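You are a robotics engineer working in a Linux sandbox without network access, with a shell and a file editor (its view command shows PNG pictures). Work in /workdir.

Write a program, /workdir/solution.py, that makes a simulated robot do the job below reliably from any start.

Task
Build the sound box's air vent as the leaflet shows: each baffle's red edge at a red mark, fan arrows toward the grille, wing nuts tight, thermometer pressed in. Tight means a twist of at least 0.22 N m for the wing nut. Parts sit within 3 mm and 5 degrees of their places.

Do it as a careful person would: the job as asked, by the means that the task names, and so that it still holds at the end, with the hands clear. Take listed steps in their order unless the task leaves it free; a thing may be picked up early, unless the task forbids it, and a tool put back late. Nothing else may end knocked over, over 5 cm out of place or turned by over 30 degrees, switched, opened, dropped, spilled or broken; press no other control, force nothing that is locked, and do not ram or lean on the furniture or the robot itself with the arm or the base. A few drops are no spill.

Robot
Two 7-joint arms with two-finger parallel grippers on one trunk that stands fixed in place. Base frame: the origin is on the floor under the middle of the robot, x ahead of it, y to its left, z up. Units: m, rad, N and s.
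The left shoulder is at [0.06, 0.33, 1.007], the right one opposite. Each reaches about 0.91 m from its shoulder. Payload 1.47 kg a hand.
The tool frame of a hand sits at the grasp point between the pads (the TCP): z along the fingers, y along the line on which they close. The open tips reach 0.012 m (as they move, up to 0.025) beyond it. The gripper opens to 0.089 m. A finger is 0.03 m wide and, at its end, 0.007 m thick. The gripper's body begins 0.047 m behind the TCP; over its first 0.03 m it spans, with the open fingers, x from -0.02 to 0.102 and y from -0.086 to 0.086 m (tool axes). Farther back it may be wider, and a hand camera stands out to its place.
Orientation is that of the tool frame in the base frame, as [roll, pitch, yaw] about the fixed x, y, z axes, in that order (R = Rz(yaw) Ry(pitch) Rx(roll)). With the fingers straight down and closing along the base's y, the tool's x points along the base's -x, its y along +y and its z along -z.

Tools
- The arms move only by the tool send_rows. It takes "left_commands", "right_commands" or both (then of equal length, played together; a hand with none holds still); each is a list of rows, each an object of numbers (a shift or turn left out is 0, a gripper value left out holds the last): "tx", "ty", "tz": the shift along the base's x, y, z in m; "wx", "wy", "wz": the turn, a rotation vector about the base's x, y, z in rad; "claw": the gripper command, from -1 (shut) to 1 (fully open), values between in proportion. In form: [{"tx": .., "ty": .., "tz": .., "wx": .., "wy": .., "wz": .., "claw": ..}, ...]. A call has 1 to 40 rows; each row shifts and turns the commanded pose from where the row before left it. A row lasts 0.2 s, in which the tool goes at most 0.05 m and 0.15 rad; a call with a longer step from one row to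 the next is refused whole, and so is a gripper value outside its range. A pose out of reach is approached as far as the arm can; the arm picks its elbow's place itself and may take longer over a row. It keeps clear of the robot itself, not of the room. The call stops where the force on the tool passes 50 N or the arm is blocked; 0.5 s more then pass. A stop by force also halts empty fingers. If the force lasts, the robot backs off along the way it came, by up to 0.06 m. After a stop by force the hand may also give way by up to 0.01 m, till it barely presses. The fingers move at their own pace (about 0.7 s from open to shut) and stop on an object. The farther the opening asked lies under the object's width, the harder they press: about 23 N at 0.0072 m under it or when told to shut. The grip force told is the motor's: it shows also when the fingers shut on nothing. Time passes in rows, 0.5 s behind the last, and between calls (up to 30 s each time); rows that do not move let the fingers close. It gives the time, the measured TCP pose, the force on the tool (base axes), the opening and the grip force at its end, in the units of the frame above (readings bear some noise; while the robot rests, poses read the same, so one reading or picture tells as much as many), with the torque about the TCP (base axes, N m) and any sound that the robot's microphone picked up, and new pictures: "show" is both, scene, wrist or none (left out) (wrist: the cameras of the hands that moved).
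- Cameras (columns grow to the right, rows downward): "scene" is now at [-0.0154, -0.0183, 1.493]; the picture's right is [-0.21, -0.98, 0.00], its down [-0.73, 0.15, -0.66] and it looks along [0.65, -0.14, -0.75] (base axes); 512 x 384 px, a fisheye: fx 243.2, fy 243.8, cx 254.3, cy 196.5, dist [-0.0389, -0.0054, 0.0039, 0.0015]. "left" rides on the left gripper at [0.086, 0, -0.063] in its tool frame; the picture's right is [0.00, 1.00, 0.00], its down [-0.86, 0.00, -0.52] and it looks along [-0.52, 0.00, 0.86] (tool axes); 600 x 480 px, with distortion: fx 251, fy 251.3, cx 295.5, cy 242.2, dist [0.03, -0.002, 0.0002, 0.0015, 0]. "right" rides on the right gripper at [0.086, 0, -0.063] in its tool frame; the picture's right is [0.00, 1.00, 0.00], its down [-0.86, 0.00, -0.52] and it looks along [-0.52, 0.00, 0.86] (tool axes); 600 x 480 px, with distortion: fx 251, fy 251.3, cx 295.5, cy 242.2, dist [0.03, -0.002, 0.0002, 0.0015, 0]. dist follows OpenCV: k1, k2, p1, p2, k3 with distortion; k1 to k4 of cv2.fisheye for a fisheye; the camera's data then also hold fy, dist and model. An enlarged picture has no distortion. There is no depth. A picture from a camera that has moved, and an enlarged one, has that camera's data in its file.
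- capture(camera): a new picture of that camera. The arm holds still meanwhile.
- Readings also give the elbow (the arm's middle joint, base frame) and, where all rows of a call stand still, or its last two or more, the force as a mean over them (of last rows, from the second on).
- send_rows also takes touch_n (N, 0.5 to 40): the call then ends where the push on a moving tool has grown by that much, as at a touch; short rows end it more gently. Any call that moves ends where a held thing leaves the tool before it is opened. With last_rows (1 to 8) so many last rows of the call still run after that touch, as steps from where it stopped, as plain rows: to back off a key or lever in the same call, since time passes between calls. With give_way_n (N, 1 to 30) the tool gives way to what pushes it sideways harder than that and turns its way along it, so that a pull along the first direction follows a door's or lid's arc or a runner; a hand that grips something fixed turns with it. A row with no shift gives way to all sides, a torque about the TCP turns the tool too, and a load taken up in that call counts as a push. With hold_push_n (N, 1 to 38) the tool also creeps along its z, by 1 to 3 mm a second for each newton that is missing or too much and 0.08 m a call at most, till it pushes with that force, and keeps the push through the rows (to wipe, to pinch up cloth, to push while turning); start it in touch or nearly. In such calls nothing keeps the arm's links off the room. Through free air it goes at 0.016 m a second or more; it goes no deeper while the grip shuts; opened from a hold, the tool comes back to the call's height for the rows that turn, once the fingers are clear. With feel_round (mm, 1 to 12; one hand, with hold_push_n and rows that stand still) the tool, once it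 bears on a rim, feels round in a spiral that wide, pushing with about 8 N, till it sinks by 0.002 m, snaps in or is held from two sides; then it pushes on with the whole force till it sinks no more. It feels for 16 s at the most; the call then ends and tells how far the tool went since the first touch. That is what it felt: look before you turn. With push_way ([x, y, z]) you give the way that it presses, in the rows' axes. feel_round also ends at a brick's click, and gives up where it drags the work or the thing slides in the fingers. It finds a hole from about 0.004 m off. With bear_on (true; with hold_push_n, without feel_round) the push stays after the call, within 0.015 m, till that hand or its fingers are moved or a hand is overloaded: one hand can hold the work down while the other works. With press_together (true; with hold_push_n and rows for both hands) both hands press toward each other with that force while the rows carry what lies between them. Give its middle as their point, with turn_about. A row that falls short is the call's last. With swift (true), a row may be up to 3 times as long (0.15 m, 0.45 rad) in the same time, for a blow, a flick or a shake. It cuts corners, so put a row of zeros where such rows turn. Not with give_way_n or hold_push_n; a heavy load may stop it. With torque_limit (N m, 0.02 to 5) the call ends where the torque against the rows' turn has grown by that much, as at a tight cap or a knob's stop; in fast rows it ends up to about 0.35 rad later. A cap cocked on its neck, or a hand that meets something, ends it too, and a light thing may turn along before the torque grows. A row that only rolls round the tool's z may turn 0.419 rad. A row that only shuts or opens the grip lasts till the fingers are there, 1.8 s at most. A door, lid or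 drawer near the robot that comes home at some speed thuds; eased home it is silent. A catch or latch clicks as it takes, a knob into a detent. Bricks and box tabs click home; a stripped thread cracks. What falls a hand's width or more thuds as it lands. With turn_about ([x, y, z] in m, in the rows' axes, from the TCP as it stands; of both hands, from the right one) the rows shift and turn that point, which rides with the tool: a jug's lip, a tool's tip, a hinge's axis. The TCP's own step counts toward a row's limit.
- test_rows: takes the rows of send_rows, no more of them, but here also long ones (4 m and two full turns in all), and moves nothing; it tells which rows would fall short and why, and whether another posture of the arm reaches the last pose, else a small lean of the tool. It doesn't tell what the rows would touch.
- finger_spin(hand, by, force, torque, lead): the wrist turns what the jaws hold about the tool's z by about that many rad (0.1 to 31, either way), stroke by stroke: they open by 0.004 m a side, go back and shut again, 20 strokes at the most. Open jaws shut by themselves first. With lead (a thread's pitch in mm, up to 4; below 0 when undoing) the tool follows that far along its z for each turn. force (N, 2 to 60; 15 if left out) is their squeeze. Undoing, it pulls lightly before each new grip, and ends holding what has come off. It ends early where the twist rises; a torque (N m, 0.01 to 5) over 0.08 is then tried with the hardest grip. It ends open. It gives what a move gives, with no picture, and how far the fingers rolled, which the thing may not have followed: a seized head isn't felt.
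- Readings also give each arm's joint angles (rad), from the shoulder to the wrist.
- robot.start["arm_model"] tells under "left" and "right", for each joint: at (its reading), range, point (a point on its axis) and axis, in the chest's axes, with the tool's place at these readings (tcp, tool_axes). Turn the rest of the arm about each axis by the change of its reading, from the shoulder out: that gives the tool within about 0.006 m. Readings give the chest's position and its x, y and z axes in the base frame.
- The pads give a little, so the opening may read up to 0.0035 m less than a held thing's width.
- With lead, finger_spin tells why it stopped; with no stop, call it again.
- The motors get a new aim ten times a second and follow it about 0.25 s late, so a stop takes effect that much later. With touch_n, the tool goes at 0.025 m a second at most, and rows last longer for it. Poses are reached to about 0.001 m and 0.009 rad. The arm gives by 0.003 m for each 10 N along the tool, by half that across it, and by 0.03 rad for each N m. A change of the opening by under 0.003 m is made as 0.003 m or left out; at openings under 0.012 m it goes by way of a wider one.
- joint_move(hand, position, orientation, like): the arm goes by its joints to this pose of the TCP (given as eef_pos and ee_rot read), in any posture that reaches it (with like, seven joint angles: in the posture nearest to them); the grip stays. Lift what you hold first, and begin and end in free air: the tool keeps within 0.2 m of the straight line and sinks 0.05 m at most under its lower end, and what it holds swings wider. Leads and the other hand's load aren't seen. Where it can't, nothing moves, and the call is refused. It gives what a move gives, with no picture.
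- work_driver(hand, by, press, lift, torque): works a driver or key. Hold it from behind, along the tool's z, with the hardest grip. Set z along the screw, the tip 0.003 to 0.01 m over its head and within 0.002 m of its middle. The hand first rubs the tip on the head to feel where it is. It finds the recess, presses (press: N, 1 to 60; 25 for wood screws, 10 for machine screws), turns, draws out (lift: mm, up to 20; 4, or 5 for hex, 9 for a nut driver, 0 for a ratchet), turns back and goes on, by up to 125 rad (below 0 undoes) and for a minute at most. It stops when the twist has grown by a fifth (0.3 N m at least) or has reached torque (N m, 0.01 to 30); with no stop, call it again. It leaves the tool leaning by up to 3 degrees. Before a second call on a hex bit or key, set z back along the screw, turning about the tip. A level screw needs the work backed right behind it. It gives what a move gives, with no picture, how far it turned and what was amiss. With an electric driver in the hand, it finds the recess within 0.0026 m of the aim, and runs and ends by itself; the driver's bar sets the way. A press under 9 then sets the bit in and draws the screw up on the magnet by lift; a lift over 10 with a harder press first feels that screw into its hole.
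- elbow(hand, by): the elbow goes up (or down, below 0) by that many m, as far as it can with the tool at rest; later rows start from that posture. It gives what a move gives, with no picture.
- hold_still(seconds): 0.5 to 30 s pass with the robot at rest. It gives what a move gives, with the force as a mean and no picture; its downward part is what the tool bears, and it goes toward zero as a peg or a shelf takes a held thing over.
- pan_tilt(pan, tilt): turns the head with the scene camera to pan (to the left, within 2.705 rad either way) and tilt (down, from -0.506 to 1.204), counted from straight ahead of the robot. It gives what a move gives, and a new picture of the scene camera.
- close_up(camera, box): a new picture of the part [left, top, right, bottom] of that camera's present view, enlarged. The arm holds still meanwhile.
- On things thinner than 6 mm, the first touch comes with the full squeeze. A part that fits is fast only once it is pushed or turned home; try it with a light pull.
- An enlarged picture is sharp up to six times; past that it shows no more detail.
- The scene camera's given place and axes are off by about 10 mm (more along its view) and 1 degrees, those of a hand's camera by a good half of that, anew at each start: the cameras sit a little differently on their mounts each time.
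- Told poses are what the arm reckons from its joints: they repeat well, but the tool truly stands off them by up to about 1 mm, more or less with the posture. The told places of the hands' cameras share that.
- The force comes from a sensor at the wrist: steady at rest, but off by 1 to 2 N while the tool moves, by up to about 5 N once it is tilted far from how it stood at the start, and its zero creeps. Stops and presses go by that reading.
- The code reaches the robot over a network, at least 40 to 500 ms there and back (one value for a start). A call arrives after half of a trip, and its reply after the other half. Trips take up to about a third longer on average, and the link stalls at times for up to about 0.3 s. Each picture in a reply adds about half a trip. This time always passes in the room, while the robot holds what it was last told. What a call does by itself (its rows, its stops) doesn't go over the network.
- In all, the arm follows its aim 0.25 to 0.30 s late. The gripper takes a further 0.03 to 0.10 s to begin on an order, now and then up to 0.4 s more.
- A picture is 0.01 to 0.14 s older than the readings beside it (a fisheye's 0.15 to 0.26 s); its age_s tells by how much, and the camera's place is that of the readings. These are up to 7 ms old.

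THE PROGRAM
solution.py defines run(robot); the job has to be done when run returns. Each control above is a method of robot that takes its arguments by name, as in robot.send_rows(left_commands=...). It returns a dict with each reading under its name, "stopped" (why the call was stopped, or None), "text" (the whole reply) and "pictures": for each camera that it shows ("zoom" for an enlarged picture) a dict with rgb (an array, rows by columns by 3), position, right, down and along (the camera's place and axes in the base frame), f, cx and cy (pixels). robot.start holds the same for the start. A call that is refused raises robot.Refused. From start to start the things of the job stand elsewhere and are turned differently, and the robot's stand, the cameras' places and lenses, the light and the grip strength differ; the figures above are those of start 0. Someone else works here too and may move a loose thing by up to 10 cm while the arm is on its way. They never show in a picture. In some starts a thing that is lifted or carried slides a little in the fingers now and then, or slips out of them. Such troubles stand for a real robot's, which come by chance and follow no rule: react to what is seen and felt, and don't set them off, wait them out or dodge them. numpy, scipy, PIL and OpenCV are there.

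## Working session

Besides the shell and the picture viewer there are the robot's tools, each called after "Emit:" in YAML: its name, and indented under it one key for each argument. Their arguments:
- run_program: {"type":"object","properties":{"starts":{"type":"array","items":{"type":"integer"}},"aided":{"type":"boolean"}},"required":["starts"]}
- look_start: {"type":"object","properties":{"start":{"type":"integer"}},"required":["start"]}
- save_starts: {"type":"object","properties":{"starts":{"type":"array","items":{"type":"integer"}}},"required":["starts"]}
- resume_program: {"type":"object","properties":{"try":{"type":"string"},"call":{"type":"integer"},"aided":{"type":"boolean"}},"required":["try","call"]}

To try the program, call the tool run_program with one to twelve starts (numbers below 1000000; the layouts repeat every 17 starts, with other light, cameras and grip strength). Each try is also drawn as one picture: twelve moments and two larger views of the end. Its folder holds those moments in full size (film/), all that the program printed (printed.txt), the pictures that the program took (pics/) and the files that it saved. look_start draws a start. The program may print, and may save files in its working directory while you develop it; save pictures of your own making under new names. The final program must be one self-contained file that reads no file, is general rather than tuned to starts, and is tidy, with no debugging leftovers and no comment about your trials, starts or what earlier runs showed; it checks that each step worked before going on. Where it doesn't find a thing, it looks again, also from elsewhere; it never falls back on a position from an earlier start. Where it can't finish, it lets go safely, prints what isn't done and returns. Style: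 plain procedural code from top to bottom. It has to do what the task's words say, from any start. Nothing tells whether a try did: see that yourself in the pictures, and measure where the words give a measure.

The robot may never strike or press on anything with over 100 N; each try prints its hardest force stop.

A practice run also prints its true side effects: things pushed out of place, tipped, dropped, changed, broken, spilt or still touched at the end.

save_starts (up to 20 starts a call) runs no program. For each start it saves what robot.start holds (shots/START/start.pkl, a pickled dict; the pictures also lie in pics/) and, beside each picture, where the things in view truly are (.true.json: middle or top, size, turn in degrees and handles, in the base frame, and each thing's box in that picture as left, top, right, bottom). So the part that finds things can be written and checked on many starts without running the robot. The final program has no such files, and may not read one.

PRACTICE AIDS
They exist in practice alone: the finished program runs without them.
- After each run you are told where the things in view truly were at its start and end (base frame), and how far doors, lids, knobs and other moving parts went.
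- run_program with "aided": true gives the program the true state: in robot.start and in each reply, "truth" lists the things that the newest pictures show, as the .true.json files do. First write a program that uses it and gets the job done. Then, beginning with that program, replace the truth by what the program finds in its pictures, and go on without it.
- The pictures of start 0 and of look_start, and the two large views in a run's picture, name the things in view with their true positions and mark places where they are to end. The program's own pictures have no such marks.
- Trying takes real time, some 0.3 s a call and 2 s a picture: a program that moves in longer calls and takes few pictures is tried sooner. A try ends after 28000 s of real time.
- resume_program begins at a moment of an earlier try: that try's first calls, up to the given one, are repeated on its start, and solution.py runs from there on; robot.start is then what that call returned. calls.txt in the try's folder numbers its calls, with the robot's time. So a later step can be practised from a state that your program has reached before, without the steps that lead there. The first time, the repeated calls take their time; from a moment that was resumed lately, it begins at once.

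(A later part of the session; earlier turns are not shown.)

Emit:
run_program:
  starts: [17,19,20,21,23,25,26,28,29,30,31,33]
  aided: true

```text
start 17: the program ran to its end; ended at 97 s after 61 calls; force stops 0; side effects: none; picture: runs/007_start17/film.png
truly, at the start (base frame, m): plywood duct middle [0.694, -0.141, 0.79], turned -92.0 degrees; green grille middle [0.573, -0.469, 0.781], turned -91.0 degrees; fan middle [0.554, -0.638, 0.776], turned 155.0 degrees; baffle board middle [0.607, 0.282, 0.781], turned -119.0 degrees; baffle board middle [0.583, 0.238, 0.781], turned -119.0 degrees; baffle board middle [0.559, 0.195, 0.781], turned -119.0 degrees; baffle board middle [0.535, 0.151, 0.781], turned -119.0 degrees; dust filter middle [0.573, -0.409, 0.781], turned -91.0 degrees; duct lid middle [0.536, -0.136, 0.746], turned -94.0 degrees; wing nut middle [0.794, -0.401, 0.799], turned -11.0 degrees; wing nut middle [0.783, -0.455, 0.799], turned -11.0 degrees; dial thermometer middle [0.674, -0.64, 0.742], turned 171.0 degrees; baffle holder middle [0.571, 0.216, 0.741], turned -119.0 degrees
truly, at the end (base frame, m): plywood duct middle [0.694, -0.141, 0.79], turned -92.0 degrees; green grille middle [0.573, -0.469, 0.781], turned -91.0 degrees; fan middle [0.554, -0.638, 0.776], turned 155.0 degrees; baffle board middle [0.607, 0.282, 0.781], turned -119.0 degrees; baffle board middle [0.583, 0.238, 0.781], turned -119.0 degrees; baffle board middle [0.559, 0.195, 0.781], turned -119.0 degrees; baffle board middle [0.535, 0.151, 0.781], turned -119.0 degrees; dust filter middle [0.573, -0.409, 0.781], turned -91.0 degrees; duct lid middle [0.536, -0.136, 0.746], turned -94.0 degrees; wing nut middle [0.794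, -0.401, 0.799], turned -11.0 degrees; wing nut middle [0.783, -0.455, 0.799], turned -11.0 degrees; dial thermometer middle [0.674, -0.64, 0.742], turned 171.0 degrees
............................................................................................................................................................................................................................................................................................................................................................................................................................................................................................................................................................................................................................................................................................................................................................................................................................................................................................................................................................................................................................................................................................................................................................................................................................................................................................................................................................................................................................................................................................................................................................

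start 19: the program ran to its end; ended at 80 s after 62 calls; force stops 0; side effects: none; picture: runs/007_start19/film.png
truly, at the start (base frame, m): plywood duct middle [0.645, -0.036, 0.79], turned -104.0 degrees; green grille middle [0.522, -0.385, 0.781], turned -95.0 degrees; fan middle [0.516, -0.45, 0.78], turned 85.0 degrees; baffle board middle [0.548, 0.39, 0.781], turned -114.0 degrees; baffle board middle [0.528, 0.345, 0.781], turned -114.0 degrees; baffle board middle [0.508, 0.299, 0.781], turned -114.0 degrees; baffle board middle [0.488, 0.253, 0.781], turned -114.0 degrees; dust filter middle [0.528, -0.325, 0.781], turned -95.0 degrees; duct lid middle [0.435, -0.01, 0.746], turned -90.0 degrees; wing nut middle [0.657, -0.315, 0.799], turned -6.0 degrees; wing nut middle [0.651, -0.369, 0.799], turned -6.0 degrees; dial thermometer middle [0.8, -0.312, 0.742], turned 174.0 degrees; baffle holder middle [0.518, 0.322, 0.741], turned -114.0 degrees
truly, at the end (base frame, m): plywood duct middle [0.645, -0.036, 0.79], turned -104.0 degrees; green grille middle [0.522, -0.385, 0.781], turned -95.0 degrees; fan middle [0.516, -0.45, 0.78], turned 85.0 degrees; baffle board middle [0.548, 0.39, 0.781], turned -114.0 degrees; baffle board middle [0.528, 0.345, 0.781], turned -114.0 degrees; baffle board middle [0.508, 0.299, 0.781], turned -114.0 degrees; baffle board middle [0.488, 0.253, 0.781], turned -114.0 degrees; dust filter middle [0.528, -0.325, 0.781], turned -95.0 degrees; duct lid middle [0.435, -0.01, 0.746], turned -90.0 degrees; wing nut middle [0.657, -0.315, 0.799], turned -6.0 degrees; wing nut middle [0.651, -0.369, 0.799], turned -6.0 degrees; dial thermometer middle [0.8, -0.312, 0.742], turned 174.0 degrees
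............................................................................................................................................................................................................................................................................................................................................................................................................................................................................................................................................................................................................................................................................................................................................................................................................................................................................................................................................................................................................................................................................................................................................................................................................................................................................................................................................................................................................................................................................................................................................................

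start 20: the program ran to its end; ended at 91 s after 61 calls; force stops 0; side effects: none; picture: runs/007_start20/film.png
truly, at the start (base frame, m): plywood duct middle [0.6, -0.144, 0.79], turned -72.0 degrees; green grille middle [0.426, -0.479, 0.781], turned -77.0 degrees; fan middle [0.58, -0.653, 0.776], turned 86.0 degrees; baffle board middle [0.521, 0.313, 0.781], turned -79.0 degrees; baffle board middle [0.531, 0.264, 0.781], turned -79.0 degrees; baffle board middle [0.54, 0.215, 0.781], turned -79.0 degrees; baffle board middle [0.549, 0.165, 0.781], turned -79.0 degrees; dust filter middle [0.412, -0.421, 0.781], turned -77.0 degrees; duct lid middle [0.396, -0.134, 0.746], turned -93.0 degrees; wing nut middle [0.591, -0.414, 0.799], turned 6.0 degrees; wing nut middle [0.596, -0.468, 0.799], turned 6.0 degrees; dial thermometer middle [0.708, -0.434, 0.742], turned 43.0 degrees; baffle holder middle [0.535, 0.239, 0.741], turned -79.0 degrees
truly, at the end (base frame, m): plywood duct middle [0.6, -0.144, 0.79], turned -72.0 degrees; green grille middle [0.426, -0.479, 0.781], turned -77.0 degrees; fan middle [0.58, -0.653, 0.776], turned 86.0 degrees; baffle board middle [0.521, 0.313, 0.781], turned -79.0 degrees; baffle board middle [0.531, 0.264, 0.781], turned -79.0 degrees; baffle board middle [0.54, 0.215, 0.781], turned -79.0 degrees; baffle board middle [0.549, 0.165, 0.781], turned -79.0 degrees; dust filter middle [0.412, -0.421, 0.781], turned -77.0 degrees; duct lid middle [0.396, -0.134, 0.746], turned -93.0 degrees; wing nut middle [0.591, -0.414, 0.799], turned 6.0 degrees; wing nut middle [0.596, -0.468, 0.799], turned 6.0 degrees; dial thermometer middle [0.708, -0.434, 0.742], turned 43.0 degrees; fan holder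 middle [0.428, -0.484, 0.741], turned -77.0 degrees
............................................................................................................................................................................................................................................................................................................................................................................................................................................................................................................................................................................................................................................................................................................................................................................................................................................................................................................................................................................................................................................................................................................................................................................................................................................................................................................................................................................................................................................................................................................................................................

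start 21: the program ran to its end; ended at 81 s after 62 calls; force stops 0; side effects: none; picture: runs/007_start21/film.png
truly, at the start (base frame, m): plywood duct middle [0.599, 0.008, 0.79], turned -93.0 degrees; green grille middle [0.53, -0.33, 0.781], turned -90.0 degrees; fan middle [0.506, -0.53, 0.776], turned -11.0 degrees; baffle board middle [0.579, 0.445, 0.781], turned -61.0 degrees; baffle board middle [0.603, 0.401, 0.781], turned -61.0 degrees; baffle board middle [0.628, 0.357, 0.781], turned -61.0 degrees; baffle board middle [0.652, 0.313, 0.781], turned -61.0 degrees; dust filter middle [0.53, -0.27, 0.781], turned -90.0 degrees; duct lid middle [0.452, 0.003, 0.746], turned -91.0 degrees; wing nut middle [0.641, -0.266, 0.799], turned 1.0 degrees; dial thermometer middle [0.784, -0.374, 0.742], turned 119.0 degrees; baffle holder middle [0.616, 0.379, 0.741], turned -61.0 degrees; fan holder middle [0.53, -0.335, 0.741], turned -90.0 degrees
truly, at the end (base frame, m): plywood duct middle [0.599, 0.008, 0.79], turned -93.0 degrees; green grille middle [0.53, -0.33, 0.781], turned -90.0 degrees; fan middle [0.506, -0.53, 0.776], turned -11.0 degrees; baffle board middle [0.579, 0.445, 0.781], turned -61.0 degrees; baffle board middle [0.603, 0.401, 0.781], turned -61.0 degrees; baffle board middle [0.628, 0.357, 0.781], turned -61.0 degrees; baffle board middle [0.652, 0.313, 0.781], turned -61.0 degrees; dust filter middle [0.53, -0.27, 0.781], turned -90.0 degrees; duct lid middle [0.452, 0.003, 0.746], turned -91.0 degrees; wing nut middle [0.641, -0.266, 0.799], turned 1.0 degrees; dial thermometer middle [0.784, -0.374, 0.742], turned 119.0 degrees
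............................................................................................................................................................................................................................................................................................................................................................................................................................................................................................................................................................................................................................................................................................................................................................................................................................................................................................................................................................................................................................................................................................................................................................................................................................................................................................................................................................................................................................................................................................................................................................

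start 23: the program ran to its end; ended at 94 s after 62 calls; force stops 0; side effects: none; picture: runs/007_start23/film.png
truly, at the start (base frame, m): plywood duct middle [0.706, -0.009, 0.79], turned -74.0 degrees; green grille middle [0.544, -0.372, 0.781], turned -91.0 degrees; fan middle [0.667, -0.495, 0.776], turned -45.0 degrees; baffle board middle [0.506, 0.425, 0.781], turned -84.0 degrees; baffle board middle [0.512, 0.376, 0.781], turned -84.0 degrees; baffle board middle [0.517, 0.326, 0.781], turned -84.0 degrees; baffle board middle [0.523, 0.276, 0.781], turned -84.0 degrees; dust filter middle [0.546, -0.312, 0.781], turned -91.0 degrees; duct lid middle [0.496, -0.01, 0.746], turned -93.0 degrees; wing nut middle [0.707, -0.262, 0.799], turned -5.0 degrees; wing nut middle [0.703, -0.317, 0.799], turned -5.0 degrees; dial thermometer middle [0.835, -0.387, 0.742], turned -33.0 degrees; fan holder middle [0.544, -0.377, 0.741], turned -91.0 degrees; baffle holder middle [0.515, 0.351, 0.741], turned -84.0 degrees; wing nut holder middle [0.703, -0.322, 0.762], turned -95.0 degrees
truly, at the end (base frame, m): plywood duct middle [0.706, -0.009, 0.79], turned -74.0 degrees; green grille middle [0.544, -0.372, 0.781], turned -91.0 degrees; fan middle [0.667, -0.495, 0.776], turned -45.0 degrees; baffle board middle [0.506, 0.425, 0.781], turned -84.0 degrees; baffle board middle [0.512, 0.376, 0.781], turned -84.0 degrees; baffle board middle [0.517, 0.326, 0.781], turned -84.0 degrees; baffle board middle [0.523, 0.276, 0.781], turned -84.0 degrees; dust filter middle [0.546, -0.312, 0.781], turned -91.0 degrees; duct lid middle [0.496, -0.01, 0.746], turned -93.0 degrees; wing nut middle [0.707, -0.262, 0.799], turned -5.0 degrees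; wing nut middle [0.703, -0.317, 0.799], turned -5.0 degrees; dial thermometer middle [0.835, -0.387, 0.742], turned -33.0 degrees
............................................................................................................................................................................................................................................................................................................................................................................................................................................................................................................................................................................................................................................................................................................................................................................................................................................................................................................................................................................................................................................................................................................................................................................................................................................................................................................................................................................................................................................................................................................................................................

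start 25: the program ran to its end; ended at 80 s after 61 calls; force stops 0; side effects: none; picture: runs/007_start25/film.png
truly, at the start (base frame, m): plywood duct middle [0.589, -0.161, 0.79], turned -94.0 degrees; green grille middle [0.438, -0.52, 0.781], turned -87.0 degrees; fan middle [0.604, -0.66, 0.776], turned -7.0 degrees; baffle board middle [0.581, 0.305, 0.781], turned -62.0 degrees; baffle board middle [0.605, 0.261, 0.781], turned -62.0 degrees; baffle board middle [0.628, 0.217, 0.781], turned -62.0 degrees; baffle board middle [0.652, 0.172, 0.781], turned -62.0 degrees; dust filter middle [0.435, -0.46, 0.781], turned -87.0 degrees; duct lid middle [0.418, -0.07, 0.746], turned -91.0 degrees; wing nut middle [0.61, -0.41, 0.799], turned 0.0 degrees; wing nut middle [0.61, -0.465, 0.799], turned 0.0 degrees; dial thermometer middle [0.817, -0.54, 0.742], turned 134.0 degrees; wing nut holder middle [0.61, -0.47, 0.762], turned -90.0 degrees; fan holder middle [0.439, -0.525, 0.741], turned -87.0 degrees; baffle holder middle [0.617, 0.239, 0.741], turned -62.0 degrees; leaflet middle [0.809, -0.127, 0.863], turned -94.0 degrees
truly, at the end (base frame, m): plywood duct middle [0.589, -0.161, 0.79], turned -94.0 degrees; green grille middle [0.438, -0.52, 0.781], turned -87.0 degrees; fan middle [0.604, -0.66, 0.776], turned -7.0 degrees; baffle board middle [0.581, 0.305, 0.781], turned -62.0 degrees; baffle board middle [0.605, 0.261, 0.781], turned -62.0 degrees; baffle board middle [0.628, 0.217, 0.781], turned -62.0 degrees; baffle board middle [0.652, 0.172, 0.781], turned -62.0 degrees; dust filter middle [0.435, -0.46, 0.781], turned -87.0 degrees; duct lid middle [0.418, -0.07, 0.746], turned -91.0 degrees; wing nut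 middle [0.61, -0.41, 0.799], turned 0.0 degrees; dial thermometer middle [0.817, -0.54, 0.742], turned 134.0 degrees; fan holder middle [0.439, -0.525, 0.741], turned -87.0 degrees
............................................................................................................................................................................................................................................................................................................................................................................................................................................................................................................................................................................................................................................................................................................................................................................................................................................................................................................................................................................................................................................................................................................................................................................................................................................................................................................................................................................................................................................................................................................................................................

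start 26: the program ran to its end; ended at 81 s after 63 calls; force stops 0; side effects: none; picture: runs/007_start26/film.png
truly, at the start (base frame, m): plywood duct middle [0.717, 0.014, 0.79], turned -87.0 degrees; green grille middle [0.631, -0.322, 0.781], turned -89.0 degrees; fan middle [0.53, -0.383, 0.776], turned 156.0 degrees; baffle board middle [0.731, 0.422, 0.781], turned -98.0 degrees; baffle board middle [0.724, 0.372, 0.781], turned -98.0 degrees; baffle board middle [0.716, 0.323, 0.781], turned -98.0 degrees; baffle board middle [0.709, 0.274, 0.781], turned -98.0 degrees; dust filter middle [0.631, -0.262, 0.781], turned -89.0 degrees; duct lid middle [0.549, 0.011, 0.746], turned -88.0 degrees; wing nut middle [0.751, -0.248, 0.799], turned -2.0 degrees; dial thermometer middle [0.714, -0.499, 0.742], turned 81.0 degrees; fan holder middle [0.631, -0.327, 0.741], turned -89.0 degrees; wing nut holder middle [0.748, -0.308, 0.762], turned -92.0 degrees
truly, at the end (base frame, m): plywood duct middle [0.717, 0.014, 0.79], turned -87.0 degrees; green grille middle [0.631, -0.322, 0.781], turned -89.0 degrees; fan middle [0.53, -0.383, 0.776], turned 156.0 degrees; baffle board middle [0.731, 0.422, 0.781], turned -98.0 degrees; baffle board middle [0.724, 0.372, 0.781], turned -98.0 degrees; baffle board middle [0.716, 0.323, 0.781], turned -98.0 degrees; baffle board middle [0.709, 0.274, 0.781], turned -98.0 degrees; dust filter middle [0.631, -0.262, 0.781], turned -89.0 degrees; duct lid middle [0.549, 0.011, 0.746], turned -88.0 degrees; dial thermometer middle [0.714, -0.499, 0.742], turned 81.0 degrees
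............................................................................................................................................................................................................................................................................................................................................................................................................................................................................................................................................................................................................................................................................................................................................................................................................................................................................................................................................................................................................................................................................................................................................................................................................................................................................................................................................................................................................................................................................................................................................................

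start 28: the program ran to its end; ended at 77 s after 60 calls; force stops 0; side effects: none; picture: runs/007_start28/film.png
truly, at the start (base frame, m): plywood duct middle [0.632, -0.06, 0.79], turned -78.0 degrees; green grille middle [0.53, -0.38, 0.781], turned -90.0 degrees; fan middle [0.528, -0.583, 0.776], turned -157.0 degrees; baffle board middle [0.483, 0.384, 0.781], turned -98.0 degrees; baffle board middle [0.476, 0.335, 0.781], turned -98.0 degrees; baffle board middle [0.469, 0.285, 0.781], turned -98.0 degrees; baffle board middle [0.462, 0.236, 0.781], turned -98.0 degrees; dust filter middle [0.53, -0.32, 0.781], turned -90.0 degrees; duct lid middle [0.454, -0.033, 0.746], turned -87.0 degrees; wing nut middle [0.643, -0.321, 0.799], turned 0.0 degrees; dial thermometer middle [0.746, -0.401, 0.742], turned 85.0 degrees; baffle holder middle [0.472, 0.31, 0.741], turned -98.0 degrees; fan holder middle [0.53, -0.385, 0.741], turned -90.0 degrees; wing nut holder middle [0.643, -0.381, 0.762], turned -90.0 degrees
truly, at the end (base frame, m): plywood duct middle [0.632, -0.06, 0.79], turned -78.0 degrees; green grille middle [0.53, -0.38, 0.781], turned -90.0 degrees; fan middle [0.528, -0.583, 0.776], turned -157.0 degrees; baffle board middle [0.483, 0.384, 0.781], turned -98.0 degrees; baffle board middle [0.476, 0.335, 0.781], turned -98.0 degrees; baffle board middle [0.469, 0.285, 0.781], turned -98.0 degrees; baffle board middle [0.462, 0.236, 0.781], turned -98.0 degrees; dust filter middle [0.53, -0.32, 0.781], turned -90.0 degrees; duct lid middle [0.454, -0.033, 0.746], turned -87.0 degrees; dial thermometer middle [0.746, -0.401, 0.742], turned 85.0 degrees
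............................................................................................................................................................................................................................................................................................................................................................................................................................................................................................................................................................................................................................................................................................................................................................................................................................................................................................................................................................................................................................................................................................................................................................................................................................................................................................................................................................................................................................................................................................................................................................

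start 29: the program crashed; ended at 43 s after 34 calls; force stops 0; side effects: none; picture: runs/007_start29/film.png
truly, at the start (base frame, m): plywood duct middle [0.63, -0.056, 0.79], turned -92.0 degrees; green grille middle [0.546, -0.385, 0.781], turned -88.0 degrees; fan middle [0.43, -0.358, 0.776], turned -161.0 degrees; baffle board middle [0.571, 0.369, 0.781], turned -92.0 degrees; baffle board middle [0.569, 0.319, 0.781], turned -92.0 degrees; baffle board middle [0.567, 0.269, 0.781], turned -92.0 degrees; baffle board middle [0.565, 0.219, 0.781], turned -92.0 degrees; dust filter middle [0.544, -0.325, 0.781], turned -88.0 degrees; duct lid middle [0.484, -0.027, 0.746], turned -88.0 degrees; wing nut middle [0.667, -0.311, 0.799], turned 21.0 degrees; wing nut middle [0.687, -0.363, 0.799], turned 21.0 degrees; baffle holder middle [0.568, 0.294, 0.741], turned -92.0 degrees
truly, at the end (base frame, m): plywood duct middle [0.63, -0.056, 0.79], turned -92.0 degrees; green grille middle [0.546, -0.385, 0.781], turned -88.0 degrees; fan middle [0.43, -0.358, 0.776], turned -161.0 degrees; baffle board middle [0.571, 0.369, 0.781], turned -92.0 degrees; baffle board middle [0.569, 0.319, 0.781], turned -92.0 degrees; baffle board middle [0.567, 0.269, 0.781], turned -92.0 degrees; baffle board middle [0.565, 0.219, 0.781], turned -92.0 degrees; dust filter middle [0.544, -0.325, 0.781], turned -88.0 degrees; duct lid middle [0.484, -0.027, 0.746], turned -88.0 degrees; wing nut middle [0.667, -0.311, 0.799], turned 21.0 degrees; wing nut middle [0.687, -0.363, 0.799], turned 21.0 degrees; fan holder middle [0.546, -0.39, 0.741], turned -88.0 degrees; wing nut holder middle [0.689, -0.367, 0.762], turned -69.0 degrees
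Traceback (most recent call last):
  File "solution.py", line 691, in run
    tg=np.array(get(n)[0]['centre']);aim_camera(h,tg,0.26,0,0)
                ~~~~~~^^^
IndexError: list index out of range

start 30: the program ran to its end; ended at 76 s after 60 calls; force stops 0; side effects: none; picture: runs/007_start30/film.png
truly, at the start (base frame, m): plywood duct middle [0.634, -0.161, 0.79], turned -94.0 degrees; green grille middle [0.467, -0.491, 0.781], turned -85.0 degrees; fan middle [0.431, -0.614, 0.776], turned -94.0 degrees; baffle board middle [0.589, 0.283, 0.781], turned -70.0 degrees; baffle board middle [0.607, 0.236, 0.781], turned -70.0 degrees; baffle board middle [0.624, 0.189, 0.781], turned -70.0 degrees; baffle board middle [0.641, 0.142, 0.781], turned -70.0 degrees; dust filter middle [0.462, -0.431, 0.781], turned -85.0 degrees; duct lid middle [0.459, -0.149, 0.746], turned -87.0 degrees; wing nut middle [0.652, -0.466, 0.799], turned -1.0 degrees; dial thermometer middle [0.648, -0.586, 0.742], turned 117.0 degrees; fan holder middle [0.468, -0.496, 0.741], turned -85.0 degrees; wing nut holder middle [0.652, -0.471, 0.762], turned -91.0 degrees
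truly, at the end (base frame, m): plywood duct middle [0.634, -0.161, 0.79], turned -94.0 degrees; green grille middle [0.467, -0.491, 0.781], turned -85.0 degrees; fan middle [0.431, -0.614, 0.776], turned -94.0 degrees; baffle board middle [0.589, 0.283, 0.781], turned -70.0 degrees; baffle board middle [0.607, 0.236, 0.781], turned -70.0 degrees; baffle board middle [0.624, 0.189, 0.781], turned -70.0 degrees; baffle board middle [0.641, 0.142, 0.781], turned -70.0 degrees; dust filter middle [0.462, -0.431, 0.781], turned -85.0 degrees; duct lid middle [0.459, -0.149, 0.746], turned -87.0 degrees; dial thermometer middle [0.648, -0.586, 0.742], turned 117.0 degrees; fan holder middle [0.468, -0.496, 0.741], turned -85.0 degrees
............................................................................................................................................................................................................................................................................................................................................................................................................................................................................................................................................................................................................................................................................................................................................................................................................................................................................................................................................................................................................................................................................................................................................................................................................................................................................................................................................................................................................................................................................................................................................................

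start 31: the program ran to its end; ended at 89 s after 60 calls; force stops 0; side effects: none; picture: runs/007_start31/film.png
truly, at the start (base frame, m): plywood duct middle [0.642, -0.043, 0.79], turned 79.0 degrees; green grille middle [0.555, -0.377, 0.781], turned -88.0 degrees; fan middle [0.457, -0.508, 0.776], turned 70.0 degrees; baffle board middle [0.603, 0.367, 0.781], turned -91.0 degrees; baffle board middle [0.602, 0.317, 0.781], turned -91.0 degrees; baffle board middle [0.601, 0.267, 0.781], turned -91.0 degrees; baffle board middle [0.601, 0.217, 0.781], turned -91.0 degrees; dust filter middle [0.553, -0.317, 0.781], turned -88.0 degrees; duct lid middle [0.451, -0.03, 0.746], turned 97.0 degrees; wing nut middle [0.692, -0.35, 0.799], turned -6.0 degrees; wing nut middle [0.686, -0.405, 0.799], turned -6.0 degrees; dial thermometer middle [0.787, -0.519, 0.769], turned 32.0 degrees; fan holder middle [0.555, -0.382, 0.741], turned -88.0 degrees; baffle holder middle [0.602, 0.292, 0.741], turned -91.0 degrees
truly, at the end (base frame, m): plywood duct middle [0.642, -0.043, 0.79], turned 79.0 degrees; green grille middle [0.555, -0.377, 0.781], turned -88.0 degrees; fan middle [0.457, -0.508, 0.776], turned 70.0 degrees; baffle board middle [0.603, 0.367, 0.781], turned -91.0 degrees; baffle board middle [0.602, 0.317, 0.781], turned -91.0 degrees; baffle board middle [0.601, 0.267, 0.781], turned -91.0 degrees; baffle board middle [0.601, 0.217, 0.781], turned -91.0 degrees; dust filter middle [0.553, -0.317, 0.781], turned -88.0 degrees; duct lid middle [0.451, -0.03, 0.746], turned 97.0 degrees; wing nut middle [0.692, -0.35, 0.799], turned -6.0 degrees; dial thermometer middle [0.787, -0.519, 0.769], turned 32.0 degrees
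............................................................................................................................................................................................................................................................................................................................................................................................................................................................................................................................................................................................................................................................................................................................................................................................................................................................................................................................................................................................................................................................................................................................................................................................................................................................................................................................................................................................................................................................................................................................................................

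start 33: the program ran to its end; ended at 102 s after 61 calls; force stops 0; side effects: none; picture: runs/007_start33/film.png
truly, at the start (base frame, m): plywood duct middle [0.586, -0.137, 0.79], turned -87.0 degrees; green grille middle [0.353, -0.479, 0.781], turned -90.0 degrees; fan middle [0.353, -0.544, 0.78], turned 90.0 degrees; baffle board middle [0.57, 0.274, 0.781], turned -127.0 degrees; baffle board middle [0.54, 0.234, 0.781], turned -127.0 degrees; baffle board middle [0.509, 0.194, 0.781], turned -127.0 degrees; baffle board middle [0.479, 0.154, 0.781], turned -127.0 degrees; dust filter middle [0.353, -0.419, 0.781], turned -90.0 degrees; duct lid middle [0.389, -0.122, 0.746], turned -95.0 degrees; wing nut middle [0.589, -0.413, 0.799], turned -2.0 degrees; wing nut middle [0.587, -0.468, 0.799], turned -2.0 degrees; dial thermometer middle [0.702, -0.59, 0.742], turned -50.0 degrees; baffle holder middle [0.525, 0.214, 0.741], turned -127.0 degrees; fan holder middle [0.353, -0.484, 0.741], turned -90.0 degrees; wing nut holder middle [0.587, -0.473, 0.762], turned -92.0 degrees; leaflet middle [0.808, -0.085, 0.863], turned -84.0 degrees
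truly, at the end (base frame, m): plywood duct middle [0.586, -0.137, 0.79], turned -87.0 degrees; green grille middle [0.353, -0.479, 0.781], turned -90.0 degrees; fan middle [0.353, -0.544, 0.78], turned 90.0 degrees; baffle board middle [0.57, 0.274, 0.781], turned -127.0 degrees; baffle board middle [0.54, 0.234, 0.781], turned -127.0 degrees; baffle board middle [0.509, 0.194, 0.781], turned -127.0 degrees; baffle board middle [0.479, 0.154, 0.781], turned -127.0 degrees; dust filter middle [0.353, -0.419, 0.781], turned -90.0 degrees; duct lid middle [0.389, -0.122, 0.746], turned -95.0 degrees; wing nut middle [0.589, -0.413, 0.799], turned -2.0 degrees; wing nut middle [0.587, -0.468, 0.799], turned -2.0 degrees; dial thermometer middle [0.702, -0.59, 0.742], turned -50.0 degrees; fan holder middle [0.353, -0.484, 0.741], turned -90.0 degrees
............................................................................................................................................................................................................................................................................................................................................................................................................................................................................................................................................................................................................................................................................................................................................................................................................................................................................................................................................................................................................................................................................................................................................................................................................................................................................................................................................................................................................................................................................................................................................................
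```

```bash
cd /workdir; cat > tools/t2.py <<'E'
import pickle,cv2,numpy as np,glob
sm=[]
for f in sorted(glob.glob('runs/007*/log.pkl')):
    V=pickle.load(open(f,'rb'))['views']
    a=cv2.resize(V[0]['rgb'][100:800,250:1450,::-1],(480,280),interpolation=cv2.INTER_AREA);cv2.putText(a,f[9:16],(3,14),0,.5,(0,255,255))
    sm.append(a)
    o=[]
    for i in (0,1,6,7,8,9,10,14):
        im=np.log(V[i]['rgb'].reshape(-1,3)+4.);m=(im[:,2]-im[:,0]>0.15)&(im[:,1]-im[:,0]<0.35);c=np.median(im[m],0);o.append('%.2f %.2f %3d'%(c[0]-c[1],c[2]-c[1],np.exp(c[1])))
    print(f[9:16],' | '.join(o))
cv2.imwrite('pics/m.png',np.vstack([np.hstack(sm[i:i+4]) for i in (0,4,8)]))
E
python3 tools/t2.py
```

```text
start17 -0.16 0.16 131 | -0.16 0.15 110 | -0.17 0.15 115 | -0.16 0.15 110 | -0.16 0.14 111 | -0.16 0.16 115 | -0.15 0.14 108 | -0.15 0.13 139
start19 -0.12 0.13 118 | -0.06 0.12  85 | -0.08 0.12  78 | -0.07 0.12  85 | -0.08 0.13  82 | -0.06 0.12  79 | -0.10 0.13 105 | -0.10 0.12 121
start20 -0.15 0.15 104 | -0.08 0.11  93 | -0.08 0.11 101 | -0.08 0.10  85 | -0.07 0.12  97 | -0.07 0.12  90 | -0.14 0.14 108 | -0.13 0.14 122
start21 -0.22 0.19 111 | -0.13 0.11  83 | -0.15 0.14  95 | -0.16 0.13  90 | -0.15 0.14  83 | -0.14 0.12  83 | -0.19 0.16  94 | -0.19 0.18 138
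start23 -0.14 0.14 133 | -0.15 0.14 125 | -0.16 0.15 115 | -0.16 0.13 113 | -0.16 0.14 110 | -0.15 0.15 108 | -0.17 0.15 139 | -0.17 0.15 161
start25 -0.13 0.12 122 | -0.08 0.10 100 | -0.11 0.11 100 | -0.09 0.10  90 | -0.10 0.12  98 | -0.09 0.11  97 | -0.10 0.12 111 | -0.10 0.11 133
start26 -0.17 0.14 117 | -0.12 0.11  95 | -0.13 0.12  90 | -0.14 0.11  94 | -0.12 0.12  88 | -0.12 0.10  82 | -0.14 0.11 111 | -0.16 0.13 130
start28 -0.14 0.11 106 | -0.19 0.16  98 | -0.20 0.16  95 | -0.19 0.16  97 | -0.20 0.18 100 | -0.19 0.16  88 | -0.16 0.14 128 | -0.17 0.16 154
start30 -0.11 0.09 122 | -0.16 0.11  81 | -0.16 0.12  88 | -0.15 0.10  85 | -0.16 0.11  79 | -0.16 0.11  85 | -0.12 0.10 115 | -0.12 0.11 142
start31 -0.10 0.11 117 | -0.11 0.10 110 | -0.09 0.10 108 | -0.08 0.09 110 | -0.08 0.10 104 | -0.09 0.10 113 | -0.11 0.10 126 | -0.10 0.09 142
start33 -0.12 0.10 119 | -0.14 0.11 118 | -0.14 0.11 125 | -0.14 0.11 119 | -0.15 0.12  95 | -0.13 0.11 101 | -0.11 0.08 117 | -0.11 0.08 128Traceback (most recent call last):
  File "/workdir/tools/t2.py", line 11, in <module>
    cv2.imwrite('pics/m.png',np.vstack([np.hstack(sm[i:i+4]) for i in (0,4,8)]))
                             ~~~~~~~~~^^^^^^^^^^^^^^^^^^^^^^^^^^^^^^^^^^^^^^^^^
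    return _nx.concatenate(arrs, 0, dtype=dtype, casting=casting)
           ~~~~~~~~~~~~~~~^^^^^^^^^^^^^^^^^^^^^^^^^^^^^^^^^^^^^^^
ValueError: all the input array dimensions except for the concatenation axis must match exactly, but along dimension 1, the array at index 0 has size 1920 and the array at index 2 has size 1440
```

View /workdir/pics/m.png

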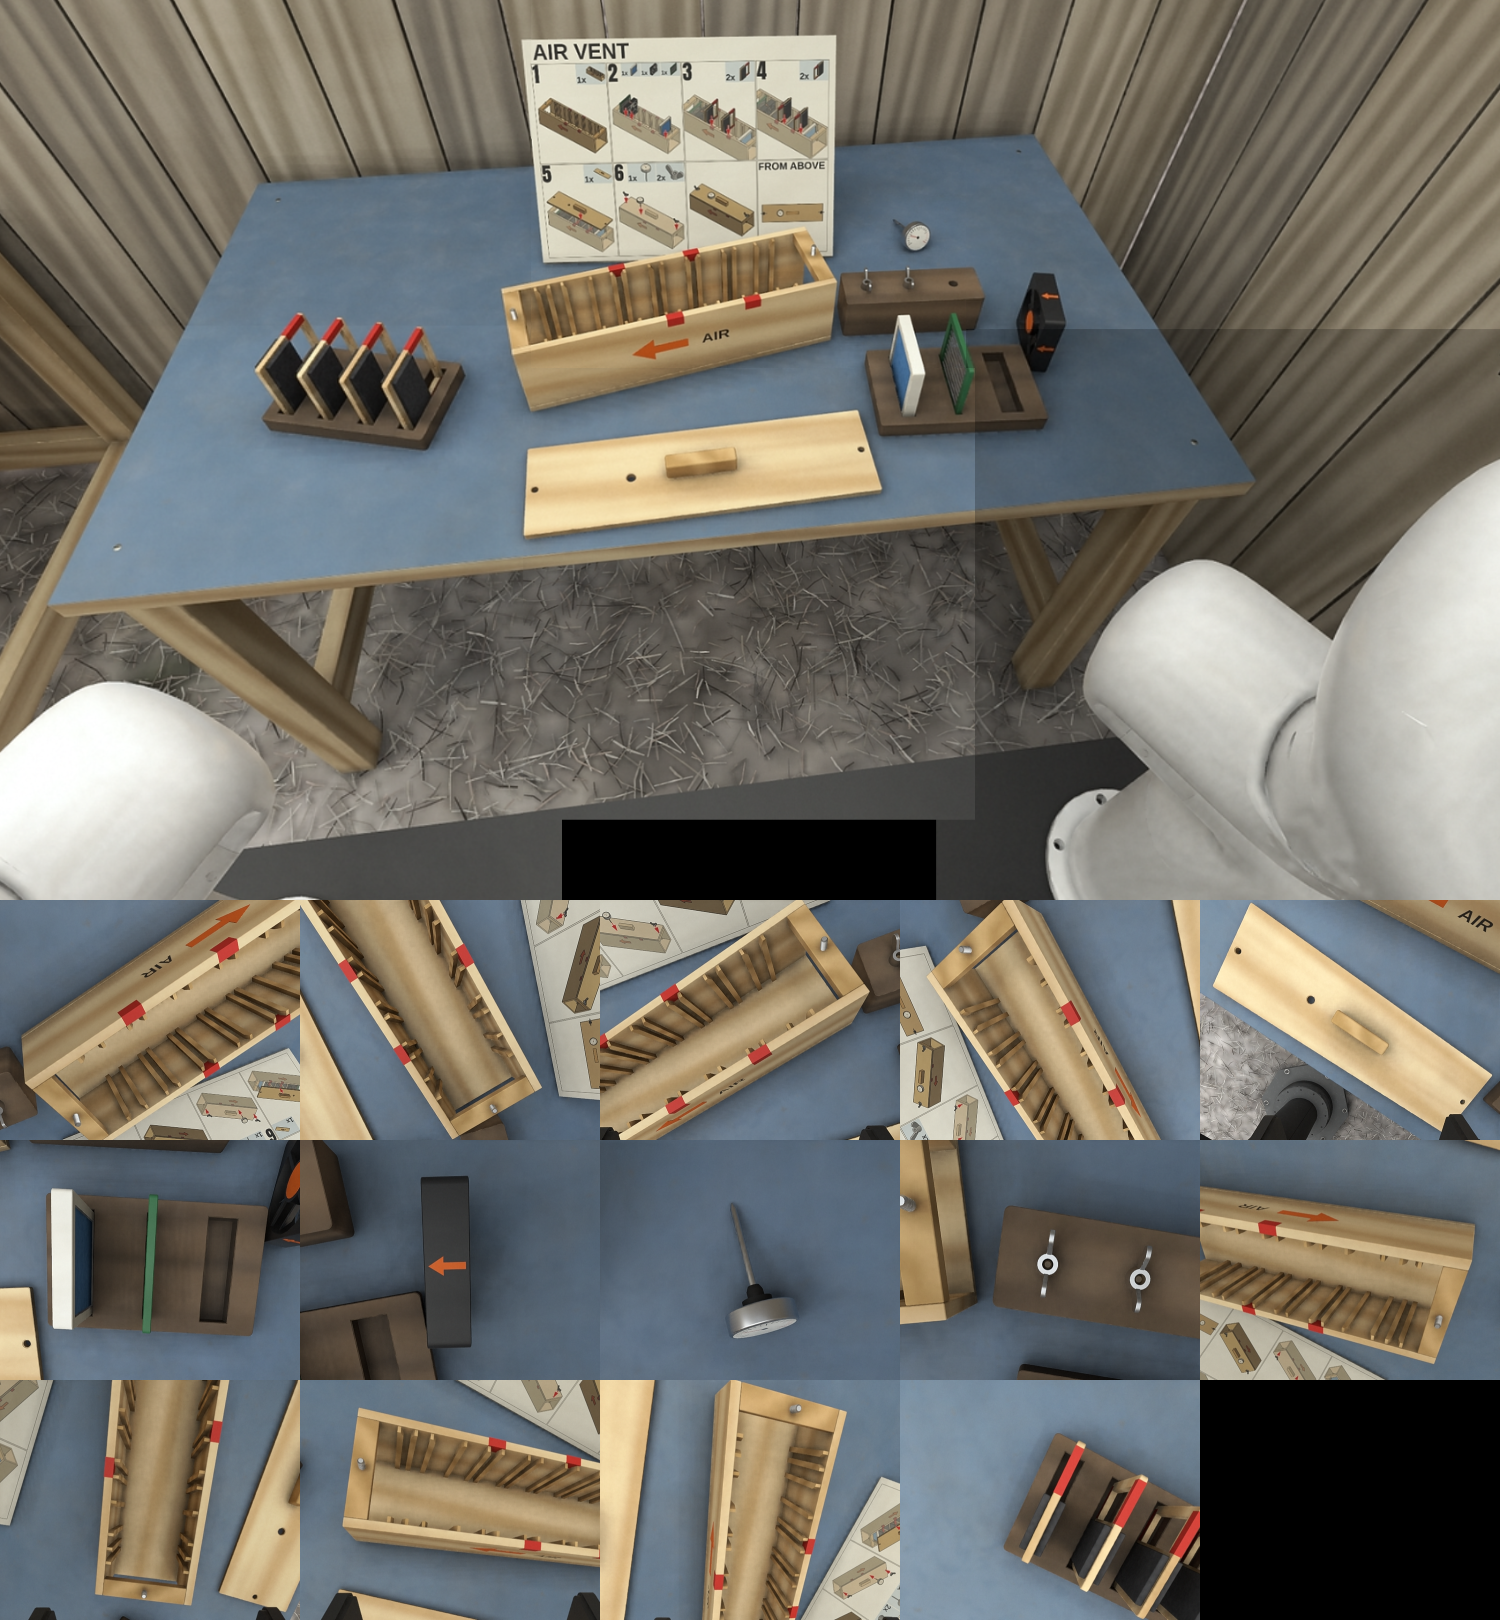

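```bash
cd /workdir && ls -la . dev tools runs
```

```text
.:
total 68
drwxr-xr-x  8 agent agent  4096 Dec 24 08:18 .
drwxr-xr-x 22 root  root   4096 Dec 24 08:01 ..
drwxr-xr-x  2 agent agent  4096 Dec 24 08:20 dev
drwxr-xr-x  2 agent agent  4096 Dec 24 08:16 pics
drwxr-xr-x 20 agent agent  4096 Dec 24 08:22 runs
drwxr-xr-x 19 agent agent  4096 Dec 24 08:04 shots
-rw-r--r--  1 agent agent 31394 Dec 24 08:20 solution.py
drwxr-xr-x  3 agent agent  4096 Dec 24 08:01 start0
drwxr-xr-x  2 agent agent  4096 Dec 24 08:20 tools

dev:
total 56
drwxr-xr-x 2 agent agent  4096 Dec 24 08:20 .
drwxr-xr-x 8 agent agent  4096 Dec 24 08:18 ..
-rw-r--r-- 1 agent agent 15024 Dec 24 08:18 p1_arm.py
-rw-r--r-- 1 agent agent 10824 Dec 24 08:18 p2_shapes.py
-rw-r--r-- 1 agent agent  3989 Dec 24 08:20 p3_see.py
-rw-r--r-- 1 agent agent  1062 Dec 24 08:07 x1.py
-rw-r--r-- 1 agent agent  2189 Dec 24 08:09 x2.py
-rw-r--r-- 1 agent agent  1557 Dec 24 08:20 x3.py
-rw-r--r-- 1 agent agent  3372 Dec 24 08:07 x_base.py

runs:
total 80
drwxr-xr-x 20 agent agent 4096 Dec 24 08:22 .
drwxr-xr-x  8 agent agent 4096 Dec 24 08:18 ..
drwxr-xr-x  3 agent agent 4096 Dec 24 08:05 002_start1
drwxr-xr-x  4 agent agent 4096 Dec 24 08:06 003_start1
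drwxr-xr-x  4 agent agent 4096 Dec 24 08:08 004_start1
drwxr-xr-x  4 agent agent 4096 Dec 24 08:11 005_start1
drwxr-xr-x  4 agent agent 4096 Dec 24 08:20 006_start22
drwxr-xr-x  4 agent agent 4096 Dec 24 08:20 006_start24
drwxr-xr-x  4 agent agent 4096 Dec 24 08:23 007_start17
drwxr-xr-x  4 agent agent 4096 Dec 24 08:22 007_start19
drwxr-xr-x  4 agent agent 4096 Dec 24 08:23 007_start20
drwxr-xr-x  4 agent agent 4096 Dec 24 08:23 007_start21
drwxr-xr-x  4 agent agent 4096 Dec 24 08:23 007_start23
drwxr-xr-x  4 agent agent 4096 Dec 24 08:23 007_start25
drwxr-xr-x  4 agent agent 4096 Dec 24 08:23 007_start26
drwxr-xr-x  4 agent agent 4096 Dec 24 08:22 007_start28
drwxr-xr-x  4 agent agent 4096 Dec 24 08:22 007_start29
drwxr-xr-x  4 agent agent 4096 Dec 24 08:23 007_start30
drwxr-xr-x  4 agent agent 4096 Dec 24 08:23 007_start31
drwxr-xr-x  4 agent agent 4096 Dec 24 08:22 007_start33

tools:
total 52
drwxr-xr-x 2 agent agent 4096 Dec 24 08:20 .
drwxr-xr-x 8 agent agent 4096 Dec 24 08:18 ..
-rw-r--r-- 1 agent agent  740 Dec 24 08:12 ba.py
-rw-r--r-- 1 agent agent 1208 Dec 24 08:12 ba2.py
-rw-r--r-- 1 agent agent 3409 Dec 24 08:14 ba3.py
-rw-r--r-- 1 agent agent 6725 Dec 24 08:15 cams5.pkl
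-rw-r--r-- 1 agent agent  681 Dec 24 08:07 kin0.py
-rw-r--r-- 1 agent agent  624 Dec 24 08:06 mont.py
-rw-r--r-- 1 agent agent 2856 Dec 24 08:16 orth.py
-rw-r--r-- 1 agent agent  874 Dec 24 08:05 survey.py
-rw-r--r-- 1 agent agent  510 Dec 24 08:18 t1.py
-rw-r--r-- 1 agent agent  618 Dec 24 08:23 t2.py
```

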